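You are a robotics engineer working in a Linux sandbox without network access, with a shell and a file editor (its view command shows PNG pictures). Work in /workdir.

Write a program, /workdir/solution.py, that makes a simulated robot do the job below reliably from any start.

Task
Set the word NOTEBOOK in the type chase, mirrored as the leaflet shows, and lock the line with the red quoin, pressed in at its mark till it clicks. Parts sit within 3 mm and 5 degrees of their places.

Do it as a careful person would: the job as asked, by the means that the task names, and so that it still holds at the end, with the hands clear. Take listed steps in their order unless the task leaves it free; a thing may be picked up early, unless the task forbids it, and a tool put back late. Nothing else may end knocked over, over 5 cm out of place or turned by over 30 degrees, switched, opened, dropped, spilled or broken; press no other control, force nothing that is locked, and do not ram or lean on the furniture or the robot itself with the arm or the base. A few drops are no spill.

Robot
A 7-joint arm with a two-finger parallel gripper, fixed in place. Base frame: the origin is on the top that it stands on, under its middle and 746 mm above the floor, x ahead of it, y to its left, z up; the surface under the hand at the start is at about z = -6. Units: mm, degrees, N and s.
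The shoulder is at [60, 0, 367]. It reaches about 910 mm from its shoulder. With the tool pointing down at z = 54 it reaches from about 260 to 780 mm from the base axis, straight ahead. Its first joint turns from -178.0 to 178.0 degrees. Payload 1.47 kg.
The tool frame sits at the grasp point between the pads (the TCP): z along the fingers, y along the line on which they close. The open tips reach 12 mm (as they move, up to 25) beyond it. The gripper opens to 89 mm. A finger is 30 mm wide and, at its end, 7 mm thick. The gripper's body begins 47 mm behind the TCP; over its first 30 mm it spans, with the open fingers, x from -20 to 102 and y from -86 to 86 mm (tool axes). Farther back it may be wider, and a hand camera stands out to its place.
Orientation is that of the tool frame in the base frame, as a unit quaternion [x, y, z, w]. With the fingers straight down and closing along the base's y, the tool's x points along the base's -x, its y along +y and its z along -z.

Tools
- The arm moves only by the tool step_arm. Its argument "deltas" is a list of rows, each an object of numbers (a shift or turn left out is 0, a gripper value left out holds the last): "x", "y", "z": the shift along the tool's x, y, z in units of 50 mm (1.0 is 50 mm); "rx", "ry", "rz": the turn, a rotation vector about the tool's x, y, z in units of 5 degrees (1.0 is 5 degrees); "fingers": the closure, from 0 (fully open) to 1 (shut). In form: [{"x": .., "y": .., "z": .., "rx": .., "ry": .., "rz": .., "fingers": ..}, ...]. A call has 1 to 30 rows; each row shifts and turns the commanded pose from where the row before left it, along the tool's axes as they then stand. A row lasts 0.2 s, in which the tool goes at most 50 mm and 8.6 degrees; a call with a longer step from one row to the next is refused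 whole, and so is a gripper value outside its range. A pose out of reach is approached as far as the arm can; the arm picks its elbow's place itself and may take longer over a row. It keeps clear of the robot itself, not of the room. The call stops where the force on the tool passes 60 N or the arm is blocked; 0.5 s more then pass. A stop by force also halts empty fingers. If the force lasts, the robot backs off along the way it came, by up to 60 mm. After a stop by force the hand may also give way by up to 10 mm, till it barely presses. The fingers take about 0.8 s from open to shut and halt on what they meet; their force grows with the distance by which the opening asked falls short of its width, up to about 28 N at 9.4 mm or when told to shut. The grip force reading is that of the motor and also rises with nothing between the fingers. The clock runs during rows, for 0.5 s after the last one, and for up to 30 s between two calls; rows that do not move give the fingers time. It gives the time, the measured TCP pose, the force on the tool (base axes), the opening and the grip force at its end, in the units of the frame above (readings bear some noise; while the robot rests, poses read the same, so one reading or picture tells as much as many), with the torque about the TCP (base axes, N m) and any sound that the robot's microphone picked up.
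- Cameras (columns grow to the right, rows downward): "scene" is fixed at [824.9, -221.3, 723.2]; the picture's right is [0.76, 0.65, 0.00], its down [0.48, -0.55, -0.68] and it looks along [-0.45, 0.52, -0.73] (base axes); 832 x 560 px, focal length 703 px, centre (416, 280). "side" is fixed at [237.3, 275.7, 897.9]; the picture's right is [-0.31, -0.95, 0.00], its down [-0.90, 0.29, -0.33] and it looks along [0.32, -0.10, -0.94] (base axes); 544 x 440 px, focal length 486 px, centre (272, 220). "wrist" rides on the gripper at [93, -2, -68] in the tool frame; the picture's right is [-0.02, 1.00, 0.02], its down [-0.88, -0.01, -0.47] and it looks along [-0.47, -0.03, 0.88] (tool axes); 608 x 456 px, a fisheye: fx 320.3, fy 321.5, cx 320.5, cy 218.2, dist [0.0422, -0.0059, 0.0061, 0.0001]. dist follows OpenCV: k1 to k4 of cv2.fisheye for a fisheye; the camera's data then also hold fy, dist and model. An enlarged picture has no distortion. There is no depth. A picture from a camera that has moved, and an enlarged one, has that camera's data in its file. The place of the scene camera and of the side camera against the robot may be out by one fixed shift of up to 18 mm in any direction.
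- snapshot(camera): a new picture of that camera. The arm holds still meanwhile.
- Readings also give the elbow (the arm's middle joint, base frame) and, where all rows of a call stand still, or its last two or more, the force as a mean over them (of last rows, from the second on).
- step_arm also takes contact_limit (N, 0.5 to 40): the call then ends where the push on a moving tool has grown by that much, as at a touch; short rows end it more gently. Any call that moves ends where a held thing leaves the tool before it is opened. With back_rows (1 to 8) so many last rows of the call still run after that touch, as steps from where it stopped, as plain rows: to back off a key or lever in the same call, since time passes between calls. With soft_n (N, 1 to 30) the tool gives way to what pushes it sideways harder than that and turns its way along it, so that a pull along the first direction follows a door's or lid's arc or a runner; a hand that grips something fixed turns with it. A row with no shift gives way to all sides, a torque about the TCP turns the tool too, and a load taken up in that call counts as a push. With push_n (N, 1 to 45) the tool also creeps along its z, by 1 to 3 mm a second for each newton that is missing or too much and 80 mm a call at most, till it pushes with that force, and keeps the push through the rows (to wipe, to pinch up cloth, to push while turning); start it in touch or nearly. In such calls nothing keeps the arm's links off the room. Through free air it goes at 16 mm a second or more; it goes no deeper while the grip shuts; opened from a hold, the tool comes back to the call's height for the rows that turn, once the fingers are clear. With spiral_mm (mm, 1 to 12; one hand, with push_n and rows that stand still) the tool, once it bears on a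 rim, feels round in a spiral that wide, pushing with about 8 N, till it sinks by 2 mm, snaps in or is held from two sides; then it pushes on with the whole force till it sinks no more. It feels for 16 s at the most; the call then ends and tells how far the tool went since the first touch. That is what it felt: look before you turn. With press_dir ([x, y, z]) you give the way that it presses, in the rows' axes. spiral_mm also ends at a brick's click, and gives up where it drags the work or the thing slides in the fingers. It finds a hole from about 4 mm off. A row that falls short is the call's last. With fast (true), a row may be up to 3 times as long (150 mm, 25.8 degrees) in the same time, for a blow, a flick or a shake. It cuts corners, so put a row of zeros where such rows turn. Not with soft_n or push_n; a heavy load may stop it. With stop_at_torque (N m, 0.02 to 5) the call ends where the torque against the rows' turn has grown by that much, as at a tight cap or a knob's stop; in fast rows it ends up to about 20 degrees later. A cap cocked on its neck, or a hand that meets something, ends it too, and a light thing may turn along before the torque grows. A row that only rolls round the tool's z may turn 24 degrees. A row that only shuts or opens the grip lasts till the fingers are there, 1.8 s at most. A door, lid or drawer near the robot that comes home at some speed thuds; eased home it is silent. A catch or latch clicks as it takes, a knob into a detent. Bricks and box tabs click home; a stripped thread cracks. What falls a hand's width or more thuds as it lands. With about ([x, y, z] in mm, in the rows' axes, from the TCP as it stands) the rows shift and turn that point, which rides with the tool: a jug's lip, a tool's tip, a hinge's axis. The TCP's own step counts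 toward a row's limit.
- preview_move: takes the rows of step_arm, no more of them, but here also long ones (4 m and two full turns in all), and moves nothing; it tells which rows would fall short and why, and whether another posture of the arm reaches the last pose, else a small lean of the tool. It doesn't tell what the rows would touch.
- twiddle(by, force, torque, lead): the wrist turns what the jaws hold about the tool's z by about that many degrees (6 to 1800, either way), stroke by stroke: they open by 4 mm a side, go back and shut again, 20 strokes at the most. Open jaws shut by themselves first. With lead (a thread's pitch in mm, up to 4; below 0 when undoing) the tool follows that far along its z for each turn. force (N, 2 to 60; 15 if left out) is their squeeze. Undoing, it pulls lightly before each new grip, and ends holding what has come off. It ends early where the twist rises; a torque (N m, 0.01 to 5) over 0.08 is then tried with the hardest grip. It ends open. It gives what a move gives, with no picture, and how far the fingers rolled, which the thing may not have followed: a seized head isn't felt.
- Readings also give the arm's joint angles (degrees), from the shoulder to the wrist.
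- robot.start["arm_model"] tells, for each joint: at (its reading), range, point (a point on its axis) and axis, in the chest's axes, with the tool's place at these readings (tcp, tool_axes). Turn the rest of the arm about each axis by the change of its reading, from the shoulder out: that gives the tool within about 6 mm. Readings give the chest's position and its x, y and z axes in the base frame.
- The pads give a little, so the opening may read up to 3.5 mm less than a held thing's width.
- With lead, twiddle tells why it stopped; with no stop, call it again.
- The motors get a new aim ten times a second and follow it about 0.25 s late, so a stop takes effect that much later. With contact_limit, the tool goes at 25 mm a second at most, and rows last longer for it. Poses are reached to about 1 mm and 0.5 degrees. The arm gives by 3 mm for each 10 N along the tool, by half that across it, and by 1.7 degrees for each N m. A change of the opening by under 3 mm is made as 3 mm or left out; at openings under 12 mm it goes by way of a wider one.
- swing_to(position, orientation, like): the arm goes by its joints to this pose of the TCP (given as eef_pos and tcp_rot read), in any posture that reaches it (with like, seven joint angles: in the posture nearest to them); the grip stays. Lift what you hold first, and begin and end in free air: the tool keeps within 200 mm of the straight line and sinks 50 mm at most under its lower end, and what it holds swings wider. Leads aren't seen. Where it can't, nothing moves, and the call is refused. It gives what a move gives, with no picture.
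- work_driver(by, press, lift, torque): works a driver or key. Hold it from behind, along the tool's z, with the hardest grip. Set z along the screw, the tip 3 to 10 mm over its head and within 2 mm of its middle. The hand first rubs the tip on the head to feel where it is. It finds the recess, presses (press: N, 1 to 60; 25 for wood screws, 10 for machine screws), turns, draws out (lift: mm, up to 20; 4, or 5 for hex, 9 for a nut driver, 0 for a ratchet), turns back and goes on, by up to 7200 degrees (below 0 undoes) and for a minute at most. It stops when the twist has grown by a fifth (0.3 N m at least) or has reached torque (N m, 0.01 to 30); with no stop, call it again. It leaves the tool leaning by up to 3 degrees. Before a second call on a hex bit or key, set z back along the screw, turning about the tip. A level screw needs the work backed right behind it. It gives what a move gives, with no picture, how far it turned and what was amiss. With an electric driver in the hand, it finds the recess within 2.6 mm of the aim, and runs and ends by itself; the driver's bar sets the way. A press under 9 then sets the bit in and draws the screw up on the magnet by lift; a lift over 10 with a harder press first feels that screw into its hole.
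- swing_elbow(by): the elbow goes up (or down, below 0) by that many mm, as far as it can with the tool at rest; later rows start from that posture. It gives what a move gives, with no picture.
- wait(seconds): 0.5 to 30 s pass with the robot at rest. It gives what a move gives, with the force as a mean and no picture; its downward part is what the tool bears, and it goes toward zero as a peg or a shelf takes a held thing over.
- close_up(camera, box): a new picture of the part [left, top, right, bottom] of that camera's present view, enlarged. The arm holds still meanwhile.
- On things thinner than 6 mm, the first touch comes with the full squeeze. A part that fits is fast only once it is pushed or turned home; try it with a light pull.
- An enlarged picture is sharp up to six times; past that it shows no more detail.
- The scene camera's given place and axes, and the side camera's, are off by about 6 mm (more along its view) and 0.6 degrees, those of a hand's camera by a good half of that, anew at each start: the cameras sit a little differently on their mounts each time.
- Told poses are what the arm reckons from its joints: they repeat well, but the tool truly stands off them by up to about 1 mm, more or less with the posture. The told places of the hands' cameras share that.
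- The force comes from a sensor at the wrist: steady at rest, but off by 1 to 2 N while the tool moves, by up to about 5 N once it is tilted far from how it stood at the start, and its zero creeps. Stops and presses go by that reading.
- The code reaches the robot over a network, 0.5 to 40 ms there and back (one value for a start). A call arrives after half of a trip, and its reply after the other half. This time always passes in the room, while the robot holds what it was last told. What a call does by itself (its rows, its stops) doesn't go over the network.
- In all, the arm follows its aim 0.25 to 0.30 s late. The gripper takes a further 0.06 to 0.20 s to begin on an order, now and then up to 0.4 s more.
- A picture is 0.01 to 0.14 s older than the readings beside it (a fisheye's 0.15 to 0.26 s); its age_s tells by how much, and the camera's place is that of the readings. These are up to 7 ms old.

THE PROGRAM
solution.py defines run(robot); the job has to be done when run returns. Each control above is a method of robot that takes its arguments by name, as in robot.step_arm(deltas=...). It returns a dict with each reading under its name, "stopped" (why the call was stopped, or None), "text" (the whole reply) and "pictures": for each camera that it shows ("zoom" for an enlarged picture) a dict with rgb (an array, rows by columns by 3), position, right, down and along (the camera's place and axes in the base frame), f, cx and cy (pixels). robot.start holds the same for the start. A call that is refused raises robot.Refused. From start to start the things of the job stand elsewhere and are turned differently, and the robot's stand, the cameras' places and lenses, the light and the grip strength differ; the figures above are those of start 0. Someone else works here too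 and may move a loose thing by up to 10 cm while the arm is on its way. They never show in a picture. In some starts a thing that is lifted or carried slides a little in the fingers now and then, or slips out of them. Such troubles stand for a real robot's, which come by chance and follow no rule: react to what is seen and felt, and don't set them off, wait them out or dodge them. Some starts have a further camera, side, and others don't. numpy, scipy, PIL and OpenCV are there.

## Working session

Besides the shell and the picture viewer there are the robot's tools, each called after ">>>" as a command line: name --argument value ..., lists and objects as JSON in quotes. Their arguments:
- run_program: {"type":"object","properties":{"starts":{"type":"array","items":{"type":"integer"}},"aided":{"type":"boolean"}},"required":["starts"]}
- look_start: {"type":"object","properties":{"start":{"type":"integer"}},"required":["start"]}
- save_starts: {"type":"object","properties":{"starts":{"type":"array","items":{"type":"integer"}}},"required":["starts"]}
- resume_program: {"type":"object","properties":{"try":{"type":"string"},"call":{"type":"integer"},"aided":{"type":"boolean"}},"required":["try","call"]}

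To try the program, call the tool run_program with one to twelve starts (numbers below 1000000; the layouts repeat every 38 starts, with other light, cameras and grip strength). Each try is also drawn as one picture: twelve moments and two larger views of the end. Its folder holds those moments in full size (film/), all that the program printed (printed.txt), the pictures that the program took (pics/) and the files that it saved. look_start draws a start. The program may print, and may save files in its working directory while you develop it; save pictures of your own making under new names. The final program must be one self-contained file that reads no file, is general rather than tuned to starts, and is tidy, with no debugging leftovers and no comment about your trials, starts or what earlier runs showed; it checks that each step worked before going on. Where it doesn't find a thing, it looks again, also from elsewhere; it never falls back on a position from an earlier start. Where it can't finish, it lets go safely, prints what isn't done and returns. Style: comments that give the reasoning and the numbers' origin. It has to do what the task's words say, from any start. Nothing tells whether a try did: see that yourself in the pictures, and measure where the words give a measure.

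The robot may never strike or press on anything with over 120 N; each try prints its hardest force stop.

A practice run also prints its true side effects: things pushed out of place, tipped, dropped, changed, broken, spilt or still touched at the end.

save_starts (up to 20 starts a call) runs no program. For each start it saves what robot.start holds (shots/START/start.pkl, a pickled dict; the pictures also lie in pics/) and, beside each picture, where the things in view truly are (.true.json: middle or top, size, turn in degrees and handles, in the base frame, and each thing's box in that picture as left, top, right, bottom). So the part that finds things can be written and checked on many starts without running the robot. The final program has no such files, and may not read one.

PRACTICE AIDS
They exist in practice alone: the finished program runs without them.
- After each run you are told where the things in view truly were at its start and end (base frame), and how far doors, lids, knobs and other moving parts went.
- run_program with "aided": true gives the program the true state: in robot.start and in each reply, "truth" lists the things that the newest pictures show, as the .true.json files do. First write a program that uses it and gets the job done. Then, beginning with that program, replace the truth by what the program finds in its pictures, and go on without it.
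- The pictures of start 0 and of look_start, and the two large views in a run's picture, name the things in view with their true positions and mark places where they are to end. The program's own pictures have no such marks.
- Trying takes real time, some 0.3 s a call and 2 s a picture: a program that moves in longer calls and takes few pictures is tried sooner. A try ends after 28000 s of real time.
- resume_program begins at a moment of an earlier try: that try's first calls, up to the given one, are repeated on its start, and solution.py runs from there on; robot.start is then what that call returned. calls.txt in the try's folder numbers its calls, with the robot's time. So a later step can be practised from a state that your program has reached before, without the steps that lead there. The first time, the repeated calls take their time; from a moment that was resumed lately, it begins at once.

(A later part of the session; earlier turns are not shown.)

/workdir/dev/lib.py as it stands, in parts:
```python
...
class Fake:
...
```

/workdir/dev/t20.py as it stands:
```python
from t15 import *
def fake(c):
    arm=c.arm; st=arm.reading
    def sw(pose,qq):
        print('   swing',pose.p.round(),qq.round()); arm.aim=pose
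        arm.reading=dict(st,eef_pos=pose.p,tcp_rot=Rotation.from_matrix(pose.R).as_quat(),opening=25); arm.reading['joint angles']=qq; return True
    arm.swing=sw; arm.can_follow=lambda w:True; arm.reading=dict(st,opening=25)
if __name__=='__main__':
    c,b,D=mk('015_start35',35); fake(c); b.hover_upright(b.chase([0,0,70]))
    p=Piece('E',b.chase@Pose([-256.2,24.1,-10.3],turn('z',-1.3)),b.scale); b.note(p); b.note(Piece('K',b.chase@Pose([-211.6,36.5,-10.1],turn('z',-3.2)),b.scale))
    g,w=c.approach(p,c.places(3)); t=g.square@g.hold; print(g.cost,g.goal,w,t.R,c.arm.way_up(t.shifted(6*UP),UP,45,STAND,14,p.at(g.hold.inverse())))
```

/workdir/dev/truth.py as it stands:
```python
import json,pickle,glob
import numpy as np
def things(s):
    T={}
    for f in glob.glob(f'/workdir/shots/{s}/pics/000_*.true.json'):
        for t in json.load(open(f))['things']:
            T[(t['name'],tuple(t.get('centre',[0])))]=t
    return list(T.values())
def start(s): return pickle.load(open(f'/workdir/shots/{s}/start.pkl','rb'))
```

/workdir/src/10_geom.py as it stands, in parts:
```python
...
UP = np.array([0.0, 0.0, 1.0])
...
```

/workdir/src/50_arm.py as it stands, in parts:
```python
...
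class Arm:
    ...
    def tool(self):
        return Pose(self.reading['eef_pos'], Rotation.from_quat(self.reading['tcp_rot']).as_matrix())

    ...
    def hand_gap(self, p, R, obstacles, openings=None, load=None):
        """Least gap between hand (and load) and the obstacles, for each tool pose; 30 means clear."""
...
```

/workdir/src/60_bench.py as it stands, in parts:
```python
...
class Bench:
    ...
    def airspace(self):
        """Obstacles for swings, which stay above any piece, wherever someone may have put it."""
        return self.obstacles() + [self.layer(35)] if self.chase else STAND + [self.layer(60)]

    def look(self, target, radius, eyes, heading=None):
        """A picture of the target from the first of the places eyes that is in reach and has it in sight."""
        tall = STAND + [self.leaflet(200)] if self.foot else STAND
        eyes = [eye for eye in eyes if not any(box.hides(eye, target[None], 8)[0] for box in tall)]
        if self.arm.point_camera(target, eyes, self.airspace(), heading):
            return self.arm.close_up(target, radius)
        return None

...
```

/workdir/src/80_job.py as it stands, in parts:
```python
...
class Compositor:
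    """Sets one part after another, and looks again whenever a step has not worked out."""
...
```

```bash
cd /workdir/dev && cat > t21.py <<'E'
from t20 import *
for s in list(range(43))+[44,51,76,77,78,1001,1002]:
    st=start(s); c=Compositor(Fake(st)); arm=c.arm; b=c.bench; n=[]
    arm.swing=lambda p,q:n.append(1) or True; arm.close_up=lambda *a:True
    under=np.array([420,150,0.]); ok=b.look(under,300,[under+450*UP])
    if not ok or len(n)>1: print(s,ok,len(n),st['eef_pos'],st['joint angles'],arm.hand_gap(arm.tool.p[None],arm.tool.R[None],b.airspace()))
E
python3 t21.py; grep -v "^  #" ../runs/016_start124/log.txt | head -24 | cut -c1-150;  grep -m1 "< survey" ../runs/016_start124/log.txt | cut -c1-100; grep -m1 "< survey" ../runs/016_start124/log.txt | rev | cut -c1-300 | rev
```

```text
5 None 0 [461.6, -40.8, 310.0] [82.4, 61.2, -111.3, 127.2, 54.8, 87.8, 130.2] [30.]
9 True 2 [191.1, -470.7, 344.3] [-73.0, 3.0, -1.4, 110.6, 0.1, 66.4, 105.5] [30.]
11 None 0 [531.7, -54.8, 248.6] [-82.3, 43.3, 87.6, 119.6, -48.0, 67.3, -152.5] [30.]
14 True 2 [114.4, -473.6, 266.5] [-80.6, 5.2, -2.9, 121.2, 0.3, 53.5, 96.3] [30.]
22 None 0 [518.0, 127.8, 243.0] [-58.7, 36.7, 83.5, 120.4, -42.5, 62.4, -134.2] [30.]
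44 None 0 [517.0, 134.7, 254.6] [-58.8, 35.8, 84.7, 119.6, -40.7, 63.4, -134.3] [30.]
78 None 0 [495.7, -18.3, 329.7] [-91.7, 42.5, 106.1, 120.6, -41.6, 77.7, -149.5] [30.]
> find_chase
< find_chase (array([457. , 207.6,  34.9]), np.float64(-3.13), np.float64(1.0684), array([-3.5,  3.6,  0.8, -0.3, -0.1,  0.1]))
> let_go
> proofread
> survey 0
> inspect [-14.4  80.6 -21.8] True
= fit 2 2 0.9 quoin at [-16.3  86.2 -25.7] yaw -146.5 tilt 90 TRUE quoin err [ 0.5 -0.4  1.2] tilt 90
< inspect quoin at [-16.3  86.2 -25.8] yaw -118.2 tilt 90
> inspect [320.8   4.3 -21.8] False
= fit 4 2 0.49 L at [312.   -3.8 -25.2] yaw 41.1 tilt 2 TRUE o err [-9.2 -7.8  0.6] tilt 90
= fit 4 3 0.49 L at [311.8  -3.9 -25. ] yaw 43.0 tilt 2 TRUE o err [-9.5 -7.9  0.8] tilt 90
= fit 9 3 0.92 O at [320.6   4.2 -24.5] yaw -20.0 tilt 89 TRUE o err [ 0.  -0.6  0.4] tilt 90
< inspect O at [320.6   4.2 -24.4] yaw -24.6 tilt 90
> inspect [268.4 -62.6 -21.8] False
= fit 0 2 0.0 None 
= fit 0 3 0.0 None 
= fit 5 3 0.97 T at [268.5 -62.1 -26.4] yaw 176.7 tilt 90 TRUE t err [ 0.8 -0.   0.5] tilt 90
< inspect T at [268.5 -62.1 -26.4] yaw 179.8 tilt 90
> inspect [-229.3  -76.9  -21.8] False
= fit 1 2 0.95 E at [-235.3  -78.5  -23.2] yaw -130.6 tilt 1 TRUE e err [0.7 0.1 0.7] tilt 0
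< inspect E at [-235.4  -78.5  -23.2] yaw -130.5 tilt 0
> inspect [-208.8   -2.1  -13.8] False
= fit 6 2 0.91 K at [-214.5   -2.1  -12.8] yaw -0.2 tilt 1 TRUE k err [ 0.7 -0.7  1.1] tilt 0
< inspect K at [-214.7   -2.   -12.8] yaw -0.3 tilt 0
< survey (['quoin', 'O', 'T', 'E', 'K', 'N', 'L', 'O', 'B', 'A', 'D', 'P', 'O'], [(array([410.8, 283bash: rev: command not found
bash: rev: command not found
```

```bash
cd /workdir/dev && grep -v "^  #" ../runs/016_start151/log.txt | grep -B62 -m1 "no place to put K" | grep -v "again.* 0\.9" | cut -c1-150 | tail -38; echo; grep -v "^  #" ../runs/016_start125/log.txt | grep -B32 -m1 "did not get down" | grep -v "again.* 0\.9"| cut -c1-150
```

```text
= again 681 0.89 E at [19.6 -0.2  0. ] yaw -0.2 tilt 0 d [ 0.  -0.3  0. ] TRUE e err [ 0.2 -0.3 -0.2] tilt 0
= again 681 0.84 B at [ 4.1  0.1 -0. ] yaw 0.3 tilt 0 d [ 0.  -0.3  0. ] TRUE b err [ 0.3 -0.1 -0.3] tilt 0
= again 681 0.87 O at [-14.3  -0.   -0.2] yaw 1.7 tilt 0 d [ 0.1 -0.2  0. ] TRUE o err [-0.3  0.2 -0.4] tilt 0
= again 681 0.89 O at [-33.7  -0.2  -0.3] yaw -0.7 tilt 1 d [-0.  -0.3 -0. ] TRUE o err [-0.5  0.2 -0.5] tilt 0
> survey 4
> inspect [129.6 -49.6 -19.6] True
= fit 2 2 0.99 quoin at [128.2 -57.6 -26.2] yaw 89.3 tilt 90 TRUE quoin err [-0.7 -0.1 -0.4] tilt 90
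< inspect quoin at [128.2 -57.6 -26.2] yaw 100.6 tilt 90
< survey (['A', 'D', 'L', 'P', 'N', 'O', 'T', 'E', 'B', 'O', 'O', 'K', 'quoin'], [(array([374.7, 310. , -33.8]), array([ 45.,  45., 260.])), (array([-
> pick quoin at [128.2 -57.6 -26.2] yaw 100.6 tilt 90
= plan 33 cost 2.88 direct piece in tool [-6.   0.  35.1] area [57.4] open 26.4 lean 55 skew 0 cpu 2.1
= again 719 1.0 quoin at [128.  -57.5 -25.7] yaw -116.9 tilt 90 d [-0.2  0.1  0.5] TRUE quoin err [-0.9 -0.   0.1] tilt 90
> insert [-70.1   0.    7.3]
! TROUBLE in insert Trouble('quoin slipped out of the fingers')
> let_go
> proofread
= again 727 0.88 O at [52.5  0.7 -0.2] yaw 0.6 tilt 0 d [ 0.1  0.5 -0. ] TRUE o err [ 0.3 -0.4 -0.4] tilt 0
= again 727 0.84 E at [19.2  0.2  0. ] yaw 0.3 tilt 1 d [-0.3  0.4  0. ] TRUE e err [-0.2  0.1 -0.2] tilt 0
= again 727 0.88 B at [4.2 0.5 0. ] yaw 0.2 tilt 0 d [0.2 0.4 0. ] TRUE b err [ 0.4  0.3 -0.2] tilt 0
= again 727 0.85 O at [-14.1   0.3  -0.2] yaw 0.8 tilt 0 d [0.3 0.4 0. ] TRUE o err [-0.   0.5 -0.4] tilt 0
= again 727 0.89 O at [-33.4   0.2  -0.3] yaw -1.1 tilt 1 d [ 0.3  0.5 -0. ] TRUE o err [-0.2  0.7 -0.5] tilt 0
> survey 5
> inspect [-119.8  -63.9  -20.8] True
= fit 2 2 0.78 quoin at [-116.6  -68.5  -25.4] yaw -92.7 tilt 90 TRUE quoin err [-0.1 -0.9  0.4] tilt 90
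< inspect quoin at [-116.6  -68.5  -25.4] yaw -72.5 tilt 90
> inspect [ -67.7 -383.4  -20.8] False
< inspect None
< survey (['A', 'D', 'L', 'P', 'B', 'O', 'O', 'K', 'quoin'], [(array([ 57.3,  22.7, -33.8]), array([ 45.,  45., 260.])), (array([371.2, 313.4, -33.8])
> pick B at [4.2 0.5 0. ] yaw 0.2 tilt 0
! TROUBLE in pick OutOfReach('no way to grip B')
> pick O at [-14.1   0.3  -0.2] yaw 0.8 tilt 0
! TROUBLE in pick OutOfReach('no way to grip O')
> pick O at [-33.4   0.2  -0.3] yaw -1.1 tilt 1
! TROUBLE in pick OutOfReach('no way to grip O')
> pick K at [-52.2   0.3  -0.3] yaw 0.1 tilt 1
= plan 3 cost 2.87 table piece in tool [-8.   0.  29.9] area [76.1] open 32.9 lean 6 skew 0 cpu 1.9
> put_down
! TROUBLE in put_down Trouble('no place to put K down')

= plan 125 cost 0.87 direct piece in tool [ 9.  -0.  27.6] area [101.8] open 32.3 lean 0 skew 0 cpu 1.9
> insert [-32.2   0.   -0.3]
= load [ 8.5  0.  28.2] shift [-0.5  0.   0.5] turn 0.2
> pick K at [-217.3 -123.1  -22.5] yaw -89.6 tilt 0
= plan 85 cost 0.99 direct piece in tool [ 9.  -0.  27.6] area [98.8] open 32.3 lean 0 skew 0 cpu 2.0
> insert [-50.4   0.   -0.3]
= load [ 7.5 -0.  28.5] shift [-0.5  0.  -0.7] turn 0.0
> proofread
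> pick None at [-42.6  89.5 -25.5] yaw 35.0 tilt 94
= plan 9 cost 3.79 table piece in tool [-5.  -0.  29.2] area [55.9] open 32.3 lean 49 skew 0 cpu 1.2
= again 401 1.0 None at [-42.8  89.1 -25.5] yaw 34.9 tilt 94 d [-0.2 -0.4 -0. ] TRUE quoin err [ 7.3  2.7 -0.8] tilt 90
> put_down
= load [-2.1 -0.  26.7] shift [ 2.9  0.  -2.4] turn 1.9
= load [-1.  -0.  25.6] shift [ 1.1  0.  -1.2] turn 0.1
= load [-1.3 -0.  25.8] shift [-0.3  0.   0.2] turn 0.3
! TROUBLE in put_down Trouble('a block did not get down to the table')
```

```bash
cd /workdir && wc -l src/*.py dev/debug.py dev/lib.py && cat src/00_head.py src/10_geom.py src/50_arm.py
```

```text
    14 src/00_head.py
   111 src/10_geom.py
   120 src/20_view.py
   130 src/30_chase.py
   347 src/40_pieces.py
   103 src/45_survey.py
   333 src/50_arm.py
   243 src/60_bench.py
   150 src/70_grasp.py
   321 src/80_job.py
    74 dev/debug.py
    41 dev/lib.py
  1987 total
"""Sets NOTEBOOK, mirrored, in the type chase and locks the line with the red quoin."""
import contextlib
import copy
import dataclasses
import functools
import itertools
import re

import cv2
import numpy as np
from scipy.spatial import cKDTree
from scipy.spatial.transform import Rotation


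# ------------------------------------------------------------------ geometry

UP = np.array([0.0, 0.0, 1.0])
BOTH = np.array([-1.0, 1.0])


def turn(axis, degrees):
    """Rotation matrix (or a stack of them) about the axis 'x', 'y' or 'z'."""
    return Rotation.from_rotvec(np.multiply.outer(degrees, np.eye(3)['xyz'.index(axis)]), degrees=True).as_matrix()


def spin(vector):
    """Rotation matrix of a rotation vector in degrees."""
    return Rotation.from_rotvec(vector, degrees=True).as_matrix()


def spin_of(matrix):
    return Rotation.from_matrix(matrix).as_rotvec(degrees=True)


def norm(v):
    return np.linalg.norm(v, axis=-1)


def unit(v):
    return np.asarray(v) / (norm(v)[..., None] + 1e-12)


def bearing_of(v):
    return np.degrees(np.arctan2(v[1], v[0]))


class Pose:
    """A rigid placement: world = R @ local + p."""

    def __init__(self, p=(0, 0, 0), R=None):
        self.p = np.array(p, float)
        self.R = np.eye(3) if R is None else np.array(R, float)

    def __matmul__(self, other):
        return Pose(self.R @ other.p + self.p, self.R @ other.R)

    def __call__(self, points):
        return np.asarray(points, float) @ self.R.T + self.p

    def local(self, points):
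        return (np.asarray(points, float) - self.p) @ self.R

    def inverse(self):
        return Pose(-self.p @ self.R, self.R.T)

    def shifted(self, by):
        return Pose(self.p + by, self.R)

    def nudged(self, x):
        """Shifted by x[:3] and turned by x[3:6], both in its own axes."""
        return self @ Pose(x[:3], spin(x[3:6]))

    def angle_to(self, other):
        return norm(spin_of(self.R.T @ other.R))

    @property
    def yaw(self):
        return bearing_of(self.R[:, 0])


def outline(x0, x1, y0, y1, z, pitch):
    """Points along a level rectangle, corners left out, and its anticlockwise direction at each."""
    corners = np.array([[x0, y0, z], [x1, y0, z], [x1, y1, z], [x0, y1, z]], float)
    points, along = [], []
    for a, b in zip(corners, np.roll(corners, -1, 0)):
        n = max(4, int(norm(b - a) / pitch))
        points.append(a + np.outer(np.arange(1, n + 1) / (n + 1), b - a))
        along.append(np.tile(unit(b - a), (n, 1)))
    return np.vstack(points), np.vstack(along)


class Box:
    """A cuboid, by the pose of its middle and its half sizes."""

    def __init__(self, pose, half):
        self.pose, self.half = pose, np.array(half, float)

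    @classmethod
    def spanning(cls, frame, x, y, z):
        low, high = np.transpose([x, y, z])
        return cls(frame @ Pose((low + high) / 2), (high - low) / 2)

    def distance(self, points):
        d = abs(self.pose.local(points)) - self.half
        return norm(np.maximum(d, 0)) + np.minimum(d.max(-1), 0)

    def hides(self, eye, points, margin=0):
        """Which points it covers, grown by margin, for someone looking from eye."""
        start = self.pose.local(points)
        way = self.pose.local(eye) - start
        share = (np.multiply.outer(BOTH, self.half + margin)[:, None] - start) / np.where(way == 0, 1e-9, way)
        return np.maximum(share.min(0).max(-1), 0) < np.minimum(share.max(0).min(-1), 1)

    def gap(self, p, R, middles, halves):
        """For each frame (p, R): the least gap to the cuboids fixed in it, by separating axes."""
        mine = self.pose.R.T @ R
        theirs = np.broadcast_to(np.eye(3), mine.shape)
        crossed = np.cross(mine[:, :, None], theirs[:, None]).reshape(-1, 9, 3)
        axes = unit(np.concatenate([mine, theirs, crossed + 1e-6], 1))
        middle = (self.pose.p - p)[:, :, None]
        apart = abs(axes @ (R.transpose(0, 2, 1) @ middle) - axes @ middles.T)
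        own = abs(axes @ mine.transpose(0, 2, 1)) @ self.half
        return (apart - own[..., None] - abs(axes) @ halves.T).max(1).min(1)


# ------------------------------------------------------------------ the arm

FULL_OPENING = 89.0
TIP = 25.4              # the tips' reach beyond the TCP at the openings used here
PAD = 15.5              # half a finger's width, with half a millimetre to spare
# The robot's own stand as the fixed cameras show it: deck, foot, first link and mast.
STAND = [Box.spanning(Pose(), (-170, 143), (-138, 210), (68, 106)),
         Box.spanning(Pose(), (-125, 125), (-90, 90), (-20, 70)),
         Box.spanning(Pose(), (-10, 130), (-70, 70), (100, 440)),
         Box.spanning(Pose(), (-140, -50), (120, 210), (100, 1000))]


class Trouble(Exception):
    """A step did not work out; the caller may look again and retry."""


class Refusal(Trouble):
    """The robot refused a call, and nothing moved."""


class OutOfReach(Trouble):
    """No grasp can be carried out on this piece as it lies."""


class Moved(Trouble):
    """The piece was found a little way off, so the plan has to be made anew."""


def awkwardness(q):
    """Grows as the elbow swings aside or folds up, and as the wrist twists or bends back toward the forearm."""
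    excess = np.array([abs(q[:, 2]), q[:, 3] - 160, abs(q[:, 4]) - 95, -q[:, 5] - 10, abs(q[:, 6]) - 130])
    return np.maximum(excess, 0).T @ (1 / np.array([40, 8, 25, 25, 25]))


class Kinematics:
    """The arm's joints, from the model given at the start. Everything works on stacks of poses."""

    def __init__(self, start):
        model = start['arm_model']
        chest = Pose(start['chest position'], np.transpose(start['chest axes']))
        self.zero = np.array(model['at'])
        self.low, self.high = np.transpose(model['range'])
        self.points, self.axes = chest(model['point']), unit(model['axis'] @ chest.R.T)
        self.tool = Pose(chest(model['tcp']), Rotation.from_quat(start['tcp_rot']).as_matrix())

    def forward(self, q):
        """Tool places and axes, and each joint's point and axis."""
        angles = np.radians(q - self.zero)[:, :, None, None]
        R, shift, points, axes = np.tile(np.eye(3), (len(q), 1, 1)), 0, [], []
        for j, (point, axis) in enumerate(zip(self.points, self.axes)):
            points.append(R @ point + shift)
            axes.append(R @ axis)
            K = np.cross(np.eye(3), axis)
            R = R @ (np.eye(3) + np.sin(angles[:, j]) * K + (1 - np.cos(angles[:, j])) * (K @ K))
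            shift = points[-1] - R @ point
        return R @ self.tool.p + shift, R @ self.tool.R, np.stack(points, 1), np.stack(axes, 1)

    def descend(self, p, R, q, rounds=30):
        """Damped least squares from the postures q; keeps the elbow up and off the joints' ends."""
        q = np.array(np.broadcast_to(q, (len(p), 7)), float)
        spare = np.array([10, 8, 10, 4, 10, 6, 12])
        low, high = self.low + spare, self.high - spare
        low[3] = 32     # straighter than this, the arm has no reach left for corrections
        for _ in range(rounds):
            at, axes_now, points, axes = self.forward(q)
            miss = np.hstack([(p - at) / 300, np.radians(spin_of(R @ axes_now.transpose(0, 2, 1)))])
            Jt = np.concatenate([np.cross(axes, at[:, None] - points) / 300, axes], 2)
            wish = np.clip(q, low, high)
            pull = 1.0 * (wish != q)
            wish[:, 2], pull[:, 2] = 0, 1e-3
            normal = Jt @ Jt.transpose(0, 2, 1) + (pull[:, None] + 2e-3) * np.eye(7)
            move = np.linalg.solve(normal, Jt @ miss[..., None] + (pull * np.radians(wish - q))[..., None])[..., 0]
            q += np.degrees(move) / np.maximum(1, abs(move).max(1, keepdims=True) / 0.5)
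        return q, (norm(miss) < 0.008) & (abs(np.clip(q, low, high) - q).max(1) < 3) & (abs(q[:, 2]) < 60)

    def solve(self, p, R, now):
        """The handiest posture for each pose and its cost, which is infinite out of reach."""
        seeds = np.tile(np.array([now, [0, 30, 0, 120, 0, 50, 0], [0, 45, 0, 140, 0, -45, 0]])[:, None], (1, len(p), 1))
        seeds[:, :, 0] = np.degrees(np.arctan2(p[:, 1], p[:, 0] - self.points[0, 0])) - seeds[:, :, 2]
        seeds, goals, axes = seeds.reshape(-1, 7), np.tile(p, (3, 1)), np.tile(R, (3, 1, 1))
        rest = self.forward(seeds)[1].transpose(0, 2, 1) @ axes
        roll = np.degrees(np.arctan2(rest[:, 1, 0] - rest[:, 0, 1], rest[:, 0, 0] + rest[:, 1, 1]))
        seeds[:, 6] = (seeds[:, 6] + roll + 180) % 360 - 180
        q, reached = self.descend(goals, axes, seeds)
        cost = np.where(reached, norm(q - now) / 200 + awkwardness(q), np.inf).reshape(3, -1)
        return q.reshape(3, -1, 7)[cost.argmin(0), np.arange(len(p))], cost.min(0)


def hand_boxes(narrowest, widest):
    """Middles and half sizes of cuboids round the hand while its opening stays in that range.

    From close-ups of the hand; all but the fingers have some 5 mm added.
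    """
    inner, outer = narrowest / 2, widest / 2
    spans = [((-20, 20), (-outer - 23, outer + 23), (-47, -12)),                      # links
             ((-11, 11), (-64 - 0.6 * outer, 64 + 0.6 * outer), (-80, -26)),          # knuckles
             ((-28, 34), (-56, 56), (-100, -41)), ((-43, 43), (-60, 60), (-200, -100)),   # body
             ((-61, -28), (-26, 26), (-122, -72))]                                    # box on its back
    for side in (-1, 1):
        spans.append(((-PAD, PAD), sorted((side * inner, side * (outer + 7))), (-15, TIP)))
        spans.append(((-8, 8), sorted((side * inner, side * (outer + 14))), (-15, TIP - 7)))
    spans = np.array(spans, float)
    return spans.mean(2), np.ptp(spans, axis=2) / 2


class Arm:
    """Moves the hand clear of the given obstacles and takes pictures with its camera."""

    def __init__(self, robot):
        self.robot, self.reading = robot, robot.start
        self.kinematics = Kinematics(robot.start)
        self.aim = self.tool            # rows count from the commanded pose, not the measured one
        self.lens = View(robot.start['pictures']['wrist'])
        self.bracket = self.tool.inverse() @ self.lens.told
        self.mount = np.zeros(6)
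        self.load = None                # the Box in the fingers, in the tool's frame
        self.at_rest = True
        self.clicked = False

    @property
    def tool(self):
        return Pose(self.reading['eef_pos'], Rotation.from_quat(self.reading['tcp_rot']).as_matrix())

    @property
    def joints(self):
        return np.array(self.reading['joint angles'], float)

    @property
    def opening(self):
        return self.reading['opening']

    @property
    def force(self):
        return np.array(self.reading['wrist_force'], float)

    @property
    def eye(self):
        """The camera in the tool's frame."""
        return self.bracket.nudged(self.mount)

    def call(self, name, **arguments):
        try:
            self.reading = getattr(self.robot, name)(**arguments)
        except self.robot.Refused as refusal:
            raise Refusal(f'{name} was refused: {refusal}') from None
        self.at_rest = name == 'wait'
        self.clicked |= bool(re.search(r'heard:.*(click|snap)', self.reading['text']))
        stopped = self.reading['stopped']
        if self.load and 'left the tool' in (stopped or ''):
            name, self.load, self.aim = self.load.name, None, self.tool
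            raise Trouble(f'{name} slipped out of the fingers')
        return stopped

    # -------------------------------------------------------------- clearance

    def hand_gap(self, p, R, obstacles, openings=None, load=None):
        """Least gap between hand (and load) and the obstacles, for each tool pose; 30 means clear."""
        middles, halves = hand_boxes(*(openings or (self.opening, self.opening)))
        camera = self.eye([0, 0, -13])      # the middle of its 26 mm housing, on a stalk from the body
        balls = p[:, None] + np.array([camera, (camera + [35, 0, -120]) / 2]) @ R.transpose(0, 2, 1)
        spine = p[:, None] + np.array([5, -50, -110, -170])[:, None] * R[:, None, :, 2]
        gap = np.full(len(p), 30.0)
        for box in obstacles:
            gap = np.minimum(gap, (box.distance(balls) - [26, 20]).min(1))
            near = np.flatnonzero((box.distance(spine).min(1) < 115) & (gap > -5))
            if len(near):
                gap[near] = np.minimum(gap[near], box.gap(p[near], R[near], middles, halves))
                if load:
                    gap[near] = np.minimum(gap[near], box.gap(p[near] + R[near] @ load.pose.p, R[near] @ load.pose.R,
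                                                              np.zeros((1, 3)), load.half[None]))
        return gap

    def link_gap(self, q, obstacles):
        """The same for wrist and forearm, as balls round their joints; the robot minds its own stand."""
        points = self.kinematics.forward(q)[2]
        elbow, wrist = points[:, 3], points[:, 4]
        balls = np.stack([points[:, 6], *(wrist + (elbow - wrist) * k for k in (0, 0.25, 0.5, 0.75, 1))], 1)
        return np.min([(box.distance(balls) - [60, 75, 85, 85, 80, 80]).min(1)
                       for box in obstacles if box not in STAND], 0)

    def postures(self, p, R, obstacles):
        q, cost = self.kinematics.solve(p, R, self.joints)
        return q, np.where(self.link_gap(q, obstacles) > 10, cost, np.inf)

    def way_is_clear(self, chain, obstacles):
        """Whether turning the joints evenly from posture to posture keeps a margin to the obstacles."""
        share = np.linspace(0, 1, int(abs(np.diff(chain, axis=0)).max() / 1.5) + 3)[:, None]
        q = np.vstack([a + (b - a) * share for a, b in zip(chain, chain[1:])])
        p, R = self.kinematics.forward(q)[:2]
        # A swing that sags or bulges more than this would be replaced by one that the robot chooses itself.
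        for leg in p.reshape(-1, len(share), 3):
            if leg[:, 2].min() < leg[[0, -1], 2].min() - 35 or norm(leg - leg[0] - (leg[-1] - leg[0]) * share).max() > 150:
                return False
        gap = np.minimum(self.hand_gap(p, R, obstacles, load=self.load), self.link_gap(q, obstacles))
        # An end that is itself close to something is allowed that closeness for the first bit of the way.
        wanted = np.minimum(gap[0] - 1 + 0.1 * norm(p - p[0]), max(gap[-1], 0) - 1 + 0.1 * norm(p - p[-1]))
        return (gap >= np.minimum(wanted, 15)).all()

    def way_up(self, tool, upward, rise, obstacles, opening, load=None):
        """A clear straight move from tool that gains rise mm, or None. It slants where the stand's deck overhangs."""
        share = np.linspace(0, 1, 25)[:, None]
        R = np.tile(tool.R, (len(share), 1, 1))
        for slant in (0, 20, -20, 35, -35, 48, -48, 58, -58):
            way = spin(slant * tool.R[:, 1]) @ upward
            way *= rise / max(way[2], 0.3)
            gap = self.hand_gap(tool.p + share * way, R, obstacles, (opening, opening), load)
            if gap.min() > min(gap[0], 1) - 0.3 and gap[-1] > min(gap[0] + rise / 4, 8):
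                return way
        return None

    # -------------------------------------------------------------- motion

    def swing(self, pose, q):
        """False if the robot finds no way there."""
        try:
            stopped = self.call('swing_to', position=pose.p.tolist(), like=q.tolist(),
                                orientation=Rotation.from_matrix(pose.R).as_quat().tolist())
        except Refusal:
            return False
        self.aim = pose
        if stopped or norm(self.tool.p - pose.p) > 5:
            self.aim = self.tool
            raise Trouble(f'a swing ended early: {stopped}')
        return True

    def routes(self, goal, q, obstacles):
        """Clear ways to the goal, lowest first, each a list of stations (pose, posture)."""
        start, here = self.joints, self.tool.p
        if self.way_is_clear([start, q], obstacles):
            yield [(goal, q)]
        for height, shares in itertools.product((110, 160, 230, 320), ([0.5], [0], [1], [0, 1], [0, 0.33, 0.67, 1])):
            seeds = start + np.outer(shares, q - start)
            on_arc, R = self.kinematics.forward(seeds)[:2]
            for p in (here + np.outer(shares, goal.p - here), on_arc):
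                p[:, 2] = np.maximum(p[:, 2], height)
                radius = norm(p[:, :2])[:, None]
                p[:, :2] *= np.clip(radius, 170 + height / 2, 920 - height * 1.2) / radius      # the reach at that height
                between, reached = self.kinematics.descend(p, R, seeds)
                if reached.all() and self.way_is_clear([start, *between, q], obstacles):
                    yield [*zip(map(Pose, p, R), between), (goal, q)]

    def travel(self, goal, obstacles):
        """Swings to the goal; False if there is no clear way that the robot accepts."""
        p, R, before = goal.p[None], goal.R[None], self.reading
        q, cost = self.postures(p, R, obstacles)
        if np.isfinite(cost[0]) and self.hand_gap(p, R, obstacles, load=self.load)[0] > 0:
            for stations in itertools.islice(self.routes(goal, q[0], obstacles), 2):
                if all(self.swing(*station) for station in stations):
                    return True
                if self.reading is not before:
                    break
        return False

    def rows(self, waypoints, stride):
        """Rows of step_arm along straight lines through the waypoints, stride mm each at most."""
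        rows, pose = [], self.aim
        for goal in waypoints:
            twist = spin_of(pose.R.T @ goal.R)
            n = int(max(norm(goal.p - pose.p) / stride, norm(twist) / 6)) + 1
            for i in range(n):
                shift = (goal.p - pose.p) @ pose.R @ spin(twist * i / n)
                rows.append(dict(zip(('x', 'y', 'z', 'rx', 'ry', 'rz'), (np.r_[shift / 50, twist / 5] / n).tolist())))
            pose = goal
        return rows

    def can_follow(self, waypoints):
        return 'fall short' not in self.robot.preview_move(deltas=self.rows(waypoints, 12))['text']

    def slide(self, goal, stride=15, **options):
        """Goes straight to the goal; gives why it stopped early, or None."""
        start, rows = self.aim, self.rows([goal], stride)
        for i in range(0, len(rows), 30):
            stopped = self.call('step_arm', deltas=rows[i:i + 30], **options)
            if stopped:
                way = goal.p - start.p
                share = np.clip((self.tool.p - start.p) @ way / (way @ way + 1e-9), 0, 1)
                self.aim = Pose(start.p + share * way, start.R @ spin(share * spin_of(start.R.T @ goal.R)))
                if norm(self.aim.p - self.tool.p) > 4:
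                    self.aim = self.tool
                return stopped
        self.aim = goal
        return None

    def set_opening(self, width):
        self.call('step_arm', deltas=[{'fingers': float(np.clip(1 - width / FULL_OPENING, 0, 1))}])

    def settle(self):
        """Pictures lag by up to a quarter second and forces are steady only at rest."""
        if not self.at_rest:
            self.call('wait', seconds=0.5)

    # -------------------------------------------------------------- looking

    def close_up(self, target, radius):
        """An enlarged wrist picture of the ball of that radius round the target."""
        self.settle()
        camera = self.tool @ self.eye
        middle = self.lens.project(target, camera)
        half = max(self.lens.f[0] * np.arctan(radius / norm(target - camera.p)), 40)
        middle = np.clip(middle, 20, self.lens.size - 20)
        box = np.r_[np.maximum(middle - half, 0), np.minimum(middle + half, self.lens.size)]
        view = View(self.robot.close_up(camera='wrist', box=box.astype(int).tolist())['pictures']['zoom'], self.mount)
        view.screens = [Box.spanning(self.tool, 14.5 * BOTH, sorted(side * (self.opening / 2 + np.array([0, 7]))), (-45, TIP - 1))
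                        for side in BOTH]
        return view

    def point_camera(self, target, eyes, obstacles, heading=None):
        """Brings the camera to the first workable one of the places eyes, with the target in sight.

        heading, if given, is the way in which the camera should stand out from the hand.
        """
        # The target lies 10 to 25 degrees inward of the tool's axis: in the picture, clear of the fingers.
        aims = np.array([turn('z', roll) @ turn('x', side) @ turn('y', inward)
                         for roll in range(0, 360, 24) for side in (-20, 0, 20) for inward in (10, 25)])
        for eye in eyes:
            R = Rotation.align_vectors([unit(target - eye)], [UP])[0].as_matrix() @ aims
            lean = np.degrees(np.arccos(-R[:, 2, 2]))
            keep = lean < 60
            if heading is not None:
                keep &= unit(R[:, :2, 0]) @ heading[:2] > 0.9
            R, lean = R[keep], lean[keep]
            p = eye - R @ self.eye.p
            keep = self.hand_gap(p, R, obstacles) > 18
            if not keep.any():
                continue
            p, R = p[keep], R[keep]
            cost = self.postures(p, R, obstacles)[1] + lean[keep] / 60
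            for i in np.argsort(cost)[:3]:
                if np.isfinite(cost[i]) and self.travel(Pose(p[i], R[i]), obstacles):
                    return True
        return False
```

```bash
cd /workdir && cat src/60_bench.py src/45_survey.py
```

```text
# ------------------------------------------------------------------ the bench

SURE = 0.68             # right fits reach 0.75 to 0.95, wrong ones stay under 0.6


class Bench:
    """What is known of the work place, and the looking that finds it out."""

    def __init__(self, arm):
        self.arm = arm
        self.chase, self.scale, self.foot = None, 1.0, None
        self.trays, self.pieces, self.strangers = [], [], []
        self.homes = {}         # where each letter that the word doesn't need stood at first

    @property
    def ground(self):
        """The chase's frame, lowered onto the table."""
        return self.chase.shifted(-self.scale * TABLE_DEPTH * UP)

    @property
    def rails(self):
        return Box.spanning(self.chase, self.scale * FRAME[0] * BOTH, self.scale * FRAME[1] * BOTH, (-40, 0))

    def layer(self, height):
        return Box.spanning(self.ground if self.chase else Pose(), 2000 * BOTH, 2000 * BOTH, (-100, height))

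    def leaflet(self, thickness):
        """The leaflet, up to 345 mm long, leans back by 36 degrees. Unseen, it counts as near and bench-wide."""
        edge, half = self.foot or (self.ground @ Pose([0, 120, 0]), 450)
        return Box.spanning(edge @ Pose(R=turn('x', -36)), (half + 10) * BOTH, (-8, thickness), (0, 350))

    def obstacles(self, but=None):
        s = self.scale
        plate = Box.spanning(self.chase, s * PLATE[0] * BOTH, s * PLATE[1] * BOTH, (-40, 1 - s * PLATE_DEPTH))
        wall = Box.spanning(self.ground, 2000 * BOTH, (370, 600), (0, 1500))
        # The pockets keep 12 mm from the edges of their tray.
        rims = [Box(tray.pose, tray.half + [-12, -12, RIM_HEIGHT]) for tray in self.trays]
        return [*STAND, self.layer(0), plate, self.rails, self.leaflet(200), wall, *self.trays, *rims,
                *self.strangers, *(piece.bulk for piece in self.pieces if piece is not but)]

    def airspace(self):
        """Obstacles for swings, which stay above any piece, wherever someone may have put it."""
        return self.obstacles() + [self.layer(35)] if self.chase else STAND + [self.layer(60)]

    def look(self, target, radius, eyes, heading=None):
        """A picture of the target from the first of the places eyes that is in reach and has it in sight."""
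        tall = STAND + [self.leaflet(200)] if self.foot else STAND
        eyes = [eye for eye in eyes if not any(box.hides(eye, target[None], 8)[0] for box in tall)]
        if self.arm.point_camera(target, eyes, self.airspace(), heading):
            return self.arm.close_up(target, radius)
        return None

    def screened(self, view, place):
        """The view, knowing what may hide a piece at that place."""
        view = copy.copy(view)
        view.screens = view.screens + [self.rails, *self.trays] + [p for p in self.pieces if 12 < norm(p.pose.p - place) < 70]
        return view

    # -------------------------------------------------------------- the chase

    def find_chase(self):
        spots = sorted((spot_chase(View(picture), (330, 0), 520) for picture in self.arm.robot.start['pictures'].values()),
                       key=lambda spot: -spot[0])
        sweep = [turn('z', bearing) @ [450, 0, 0] for bearing in (0, 35, -35, -65)]
        for place in [pose.p for _, pose in spots] + sweep:
            # From 450 mm up the hand passes over everything on the bench.
            under = unit(place * [1, 1, 0]) * np.clip(norm(place[:2]), 380, 480)
            view = self.look(under, 300, [under + 450 * UP])
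            score, rough = spot_chase(view, under, 160) if view else (0, None)
            for pose in (rough, rough @ Pose(R=turn('z', 180))) if score > 0.45 else ():
                if fit_chase([view], pose)[3] > 0.62:
                    self.chase = snap_chase(view, pose)[0]
                    if self.measure_chase([view]):
                        return
                    self.chase = None
        raise Trouble('the chase was not found')

    def measure_chase(self, views):
        """Views with the hand turned every way, the fingertips and a touch tell the camera's error from the chase's pose."""
        arm, rough = self.arm, self.chase
        outward = unit(rough.p * [1, 1, 0])
        arm.set_opening(20)         # at this opening a fingertip lands on each rail
        for place, heading in (((-110, 0, 200), 0), ((120, 0, 180), 0), ((0, -130, 170), -100), ((0, 30, 220), 80)):
            eyes = [rough(np.multiply(place, share) + rise * UP) for share, rise in ((1, 0), (1, 50), (0.5, 140))]
            views.append(self.look(rough.p, 108, eyes, turn('z', heading) @ outward))
        views = [view for view in views if view]
        self.chase, self.scale, arm.mount, support = fit_chase(views, rough)
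        if len(views) < 4 or support < 0.6:
            return False
        self.hover_upright(self.chase([0, -110, 70]))       # the bare table sets the dark fingers off
        fingers = (arm.close_up(arm.tool(15 * UP), 35), arm.tool, arm.opening)
        rails = self.hover_upright(self.chase((TIP + 40) * UP)).shifted(-40 * UP)
        early = arm.slide(rails.shifted(7 * UP), 5, contact_limit=6)
        touched = not early and arm.slide(rails.shifted(-8 * UP), 1, contact_limit=4)
        arm.settle()
        felt = self.chase.shifted((arm.tool.p - rails.p) * UP)
        arm.slide(rails.shifted(40 * UP))
        if touched:
            self.chase, self.scale, arm.mount, _ = fit_chase(views, felt, fingers)
        return bool(touched)

    def hover_upright(self, place):
        """Brings the TCP there, with the fingers down and closing across the chase."""
        R = self.chase.R @ turn('z', [0, 180]) @ turn('x', 180)
        for i in np.argsort(self.arm.postures(np.tile(place, (2, 1)), R, self.airspace())[1]):
            if self.arm.travel(Pose(place, R[i]), self.airspace()):
                return Pose(place, R[i])
        raise Trouble('the hand cannot get over the chase')

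    # -------------------------------------------------------------- the pieces

    def survey(self, attempt=0):
        """Looks over the bench and inspects whatever is new. Each attempt looks from other places."""
        ground, views = self.ground, []
        aside = turn('z', 110 * attempt) @ [min(45 * attempt, 110), 0, 0]
        for x, y in ((260, 90), (260, -110), (30, -110), (-190, -90), (-190, 110), (30, 90)):
            target = np.array([x, y, 10]) + aside
            eyes = [ground(target * share + height * UP) for share in (1, 0.75, 0.5, 0.2) for height in (400, 470)]
            if self.arm.point_camera(ground(target), eyes, self.airspace()):
                views.append(self.arm.close_up(ground(target), 300))
        # The stand's deck overhangs the table: what lies near it shows only from aside.
        for bearing in (-25, 35):
            target = turn('z', bearing) @ [210, 0, 0]
            views.append(self.look(target, 200, [target * reach + 330 * UP for reach in (1.8, 1.5)]))
        views = [view for view in views if view]
        if not views:
            raise Trouble('the bench cannot be seen')
        if len(self.trays) < 2 or not self.foot:
            self.trays, self.foot = find_trays(views, ground), find_leaflet(views, ground)
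        self.account_for([Clues(view, ground, self.trays) for view in views])

    def account_for(self, clues):
        """Forgets the pieces that have gone, and inspects one patch after another till all are explained."""
        def explain(box, margin):
            for each in clues:
                each.explain(box, margin)

        self.pieces = [piece for piece in self.pieces if max(each.area_of(piece) for each in clues) > 70]
        self.strangers = [box for each in clues for box in each.bulky if self.leaflet(200).distance(box.pose.p) > 0]
        for box in self.strangers:
            explain(box, 0)
        explain(Box.spanning(self.chase, *np.reshape(MARK[:4], (2, 2)) * self.scale, (0, 1)), 4)
        if self.foot:
            explain(self.leaflet(6), 0)
        for piece in self.pieces:
            explain(piece.bulk, 4)
        for _ in range(40):
            area, spot, red = max((each.strongest() for each in clues), key=lambda patch: patch[0])
            if area < 45:       # a piece's smallest patch has over 100 mm2
                break
            piece = self.inspect(spot, red) if norm(spot[:2]) < 950 else None       # the arm reaches no farther
            if piece:
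                self.note(piece)
                explain(piece.bulk, 4)
                explain(Box(Pose(spot), [5, 5, 5]), 0)
            else:
                self.strangers.append(Box(Pose(spot), [16, 16, 13]))
                explain(self.strangers[-1], 0)
        self.strangers = [box for box in self.strangers if all(box.distance(p.pose.p) > 8 for p in self.pieces)]

    def note(self, piece):
        """Enters a piece, in place of any older entry for it."""
        only_one = piece.kind is not None and WORD.count(piece.kind) < 2
        self.pieces = [other for other in self.pieces if norm(other.pose.p - piece.pose.p) > 11
                       and not (only_one and other.kind == piece.kind)] + [piece]
        if piece.kind in WIDTH and piece.kind not in WORD and piece.upright:
            self.homes.setdefault(piece.kind, piece.pose)

    def forget(self, piece):
        self.pieces = [other for other in self.pieces if other is not piece]

    def look_from(self, spot, bearing, slopes=(38, 25, 12)):
        eyes = [spot + turn('z', bearing + aside) @ turn('y', slope) @ UP * (250 - 1.2 * slope)
                for slope in slopes for aside in (0, 25, -25)]
        view = self.look(spot, 45, eyes)
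        return [self.screened(view, spot)] if view else []

    def inspect(self, spot, red):
        """Looks at a spot from more and more sides, till the piece there is known; None if there is none."""
        views, block = [], None
        for bearing in (-70, 70, 180, 0, 120, -120):
            new = self.look_from(spot, bearing_of(spot) + bearing)
            views += new
            if not new or len(views) < 2:
                continue
            if not red:
                sure, piece = best_fit(standing_letters(views, spot, self.ground.p[2], self.scale), views)
                if sure > SURE and norm(piece.pose.p - spot) < 21:
                    return self.settled(piece, views)
            block = find_cuboid(views, spot, self.scale, red)
            if block and red:
                sure, piece = best_fit(quoin_ends(block, self.scale), views)
                if sure > SURE:
                    return self.settled(piece, views)
            elif block and len(views) > 2:
                return self.read(block, views)
            if len(views) > 3:
                break
        return self.read(block, views) if block and not red else None

    def read(self, block, views):
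        """Seeks the glyph on a block's sides. Unread, it is taken to be on the side that could not be seen."""
        def shown(side):
            return max(map(side.facing, views))

        sides = sorted(block_sides(block, self.scale), key=lambda side: -side.pose.R[2, 2])
        for side in (None, *sides[:3]):
            if side and shown(side) < 0.6:
                views = views + self.look_from(block.pose.p, bearing_of(side.pose.R[:, 2]), (48, 38, 30))
            elif side:
                continue
            sure, piece = best_fit(block_letters(block, views, self.scale), views)
            if sure > SURE:
                return self.settled(piece, views)
        sure, piece = best_fit([next((side for side in sides if shown(side) < 0.45), sides[3])], views)
        return self.settled(piece, views) if sure > SURE else None

    @staticmethod
    def settled(piece, views):
        """A piece that nearly rests on a face does so exactly."""
        if piece.pose.angle_to(piece.levelled().pose) > 4:
            return piece
        return fit_piece(piece.levelled(), views, spread=(3, 3, 3, 0.01, 0.01, 8))[0]

    def find_near(self, piece):
        """Inspects the place of a piece afresh, and gives what is there."""
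        self.forget(piece)
        seen = self.inspect(piece.pose.p, piece.kind == QUOIN)
        if seen is None:
            raise Trouble(f'{piece.name} is not where it should be')
        self.note(seen)
        return seen

    def recheck(self, piece, view):
        """Measures a known piece anew; if it is no longer there, forgets it and gives None."""
        sure, seen = find_again(piece, self.screened(view, piece.pose.p), np.eye(3), 8, 21)
        self.forget(piece)
        if sure < SURE:
            return None
        self.note(seen)
        return seen


# ------------------------------------------------------------------ views from above

TRAY_HEIGHT, RIM_HEIGHT = 10.5, 4.5     # the trays' boards, and their pockets' rims on top
MAP_HALF, MAP_STEP = (520, 400), 1.5


def map_points(plane):
    x, y = np.meshgrid(*(ticks(half, MAP_STEP) for half in MAP_HALF))
    return plane(np.dstack([x, y, 0 * x]))


def colour_maps(view, plane):
    """Warmth, redness and lightness on a plane, each against the table's, which fills most of any view."""
    rgb, seen = view.flat(plane, *MAP_HALF, MAP_STEP)
    rgb = cv2.GaussianBlur(rgb, (0, 0), 0.7)
    cues = np.array([warmth(rgb), redness(rgb), lightness(rgb)])
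    table = seen & (cues[1] <= np.percentile(cues[1][seen], 40))
    return np.where(seen, cues - np.median(cues[:, table], 1)[:, None, None], np.nan)


def find_trays(views, ground):
    """The trays' boards: large, warm in some view, and table-green in none. They lie square to the chase."""
    warm, red, light = np.swapaxes([colour_maps(view, ground.shifted(TRAY_HEIGHT * UP)) for view in views], 0, 1)
    wood = ((warm > 0.13).any(0) & ~((warm < 0.08) & (red < 0.03) & (light > -0.45)).any(0)).astype(np.uint8)
    solid = cv2.morphologyEx(cv2.morphologyEx(wood, cv2.MORPH_CLOSE, np.ones((15, 15))), cv2.MORPH_OPEN, np.ones((55, 55)))
    xs, ys = (ticks(half, MAP_STEP) for half in MAP_HALF)
    trays = []
    for left, top, width, height, _ in cv2.connectedComponentsWithStats(solid)[2][1:]:
        part = wood[top:top + height, left:left + width]
        columns, rows = left + np.flatnonzero(part.mean(0) > 0.6), top + np.flatnonzero(part.mean(1) > 0.6)
        if len(columns) and len(rows):
            trays.append(Box.spanning(ground, xs[columns[[0, -1]]], ys[rows[[0, -1]]], (-5, TRAY_HEIGHT)))
    return trays


def find_leaflet(views, ground):
    """The leaflet's foot (pose, half length): the long straight step from green to white behind the chase."""
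    best = (150 * 0.015 / MAP_STEP, None)       # at least 150 mm of it have to show
    maps = np.array([colour_maps(view, ground)[1] for view in views], np.float32)
    x, y = np.meshgrid(ticks(430, MAP_STEP), np.arange(100, 290, MAP_STEP))
    for yaw in ticks(20, 0.5):
        pixels = ((np.dstack([x, y, 0 * x]) @ turn('z', yaw).T)[..., :2] + MAP_HALF) / MAP_STEP
        red = np.array([sample(layer, pixels) for layer in maps])
        step = np.clip(red[:, 4:] - red[:, :-4], 0, 0.04)
        gain = np.nansum(step, 0) / np.maximum(np.isfinite(step).sum(0), 1) - 0.018
        total = gain.cumsum(1)
        run = total - np.minimum.accumulate(total, 1)
        row, end = np.unravel_index(run.argmax(), run.shape)
        if run[row, end] > best[0]:
            ends = x[0, [total[row, :end].argmin(), end]]
            foot = ground @ Pose(R=turn('z', yaw)) @ Pose([ends.mean(), y[row + 2, 0], 0])
            best = (run[row, end], (foot, np.ptp(ends) / 2))
    return best[1]


class Clues:
    """The brass and red patches of one view that nothing known accounts for yet."""

    def __init__(self, view, ground, trays):
        self.eye = view.pose.p
        warm, red, _ = np.nan_to_num(colour_maps(view, ground))
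        chosen = warm > 0.2
        # On wood, brass shows as warmer still; the rims' shaded sides do too, but only as thin lines.
        broad = cv2.morphologyEx(warm, cv2.MORPH_OPEN, np.ones((3, 3)))[chosen]
        self.points, self.red = map_points(ground)[chosen], (red > np.maximum(0.3, 0.85 * warm))[chosen]
        self.open, self.height = np.ones(len(broad), bool), np.full(len(broad), 13.0)
        on_table = np.ones(len(broad), bool)
        for tray in trays:
            over = tray.hides(self.eye, self.points, 3)
            if over.any():
                self.open[over] = broad[over] > np.median(broad[over]) + 0.13
                self.height[over] += 8
                on_table &= ~over
        # A patch as large as five pieces is something else, a foil roll say. It stands where it is nearest to the eye.
        mask = np.zeros(chosen.shape, np.uint8)
        mask[chosen] = on_table
        patches = cv2.connectedComponents(mask)[1][chosen]
        self.bulky = []
        for label in np.flatnonzero(np.bincount(patches)[1:] * MAP_STEP ** 2 > 3000) + 1:
            points = self.points[patches == label]
            foot = points[norm(points - self.eye).argmin()]
            self.bulky.append(Box(Pose(foot + 25 * unit((foot - self.eye) * [1, 1, 0])), [45, 45, 260]))
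            self.open[patches == label] = False

    def explain(self, box, margin):
        self.open &= ~box.hides(self.eye, self.points, margin)

    def area_of(self, box):
        return box.hides(self.eye, self.points[self.open], 1).sum() * MAP_STEP ** 2

    def strongest(self):
        """Area (mm2) of the densest patch, its place, and whether it is red."""
        points = self.points[self.open]
        if not len(points):
            return 0, None, False
        densest = points[cKDTree(points).query_ball_point(points, 14, return_length=True).argmax()]
        near = norm(points - densest) < 17
        middle = points[near].mean(0)
        sight = self.eye - middle
        spot = middle + sight * self.height[self.open][near].mean() / sight[2]
        return near.sum() * MAP_STEP ** 2, spot, self.red[self.open][near].mean() > 0.4
```

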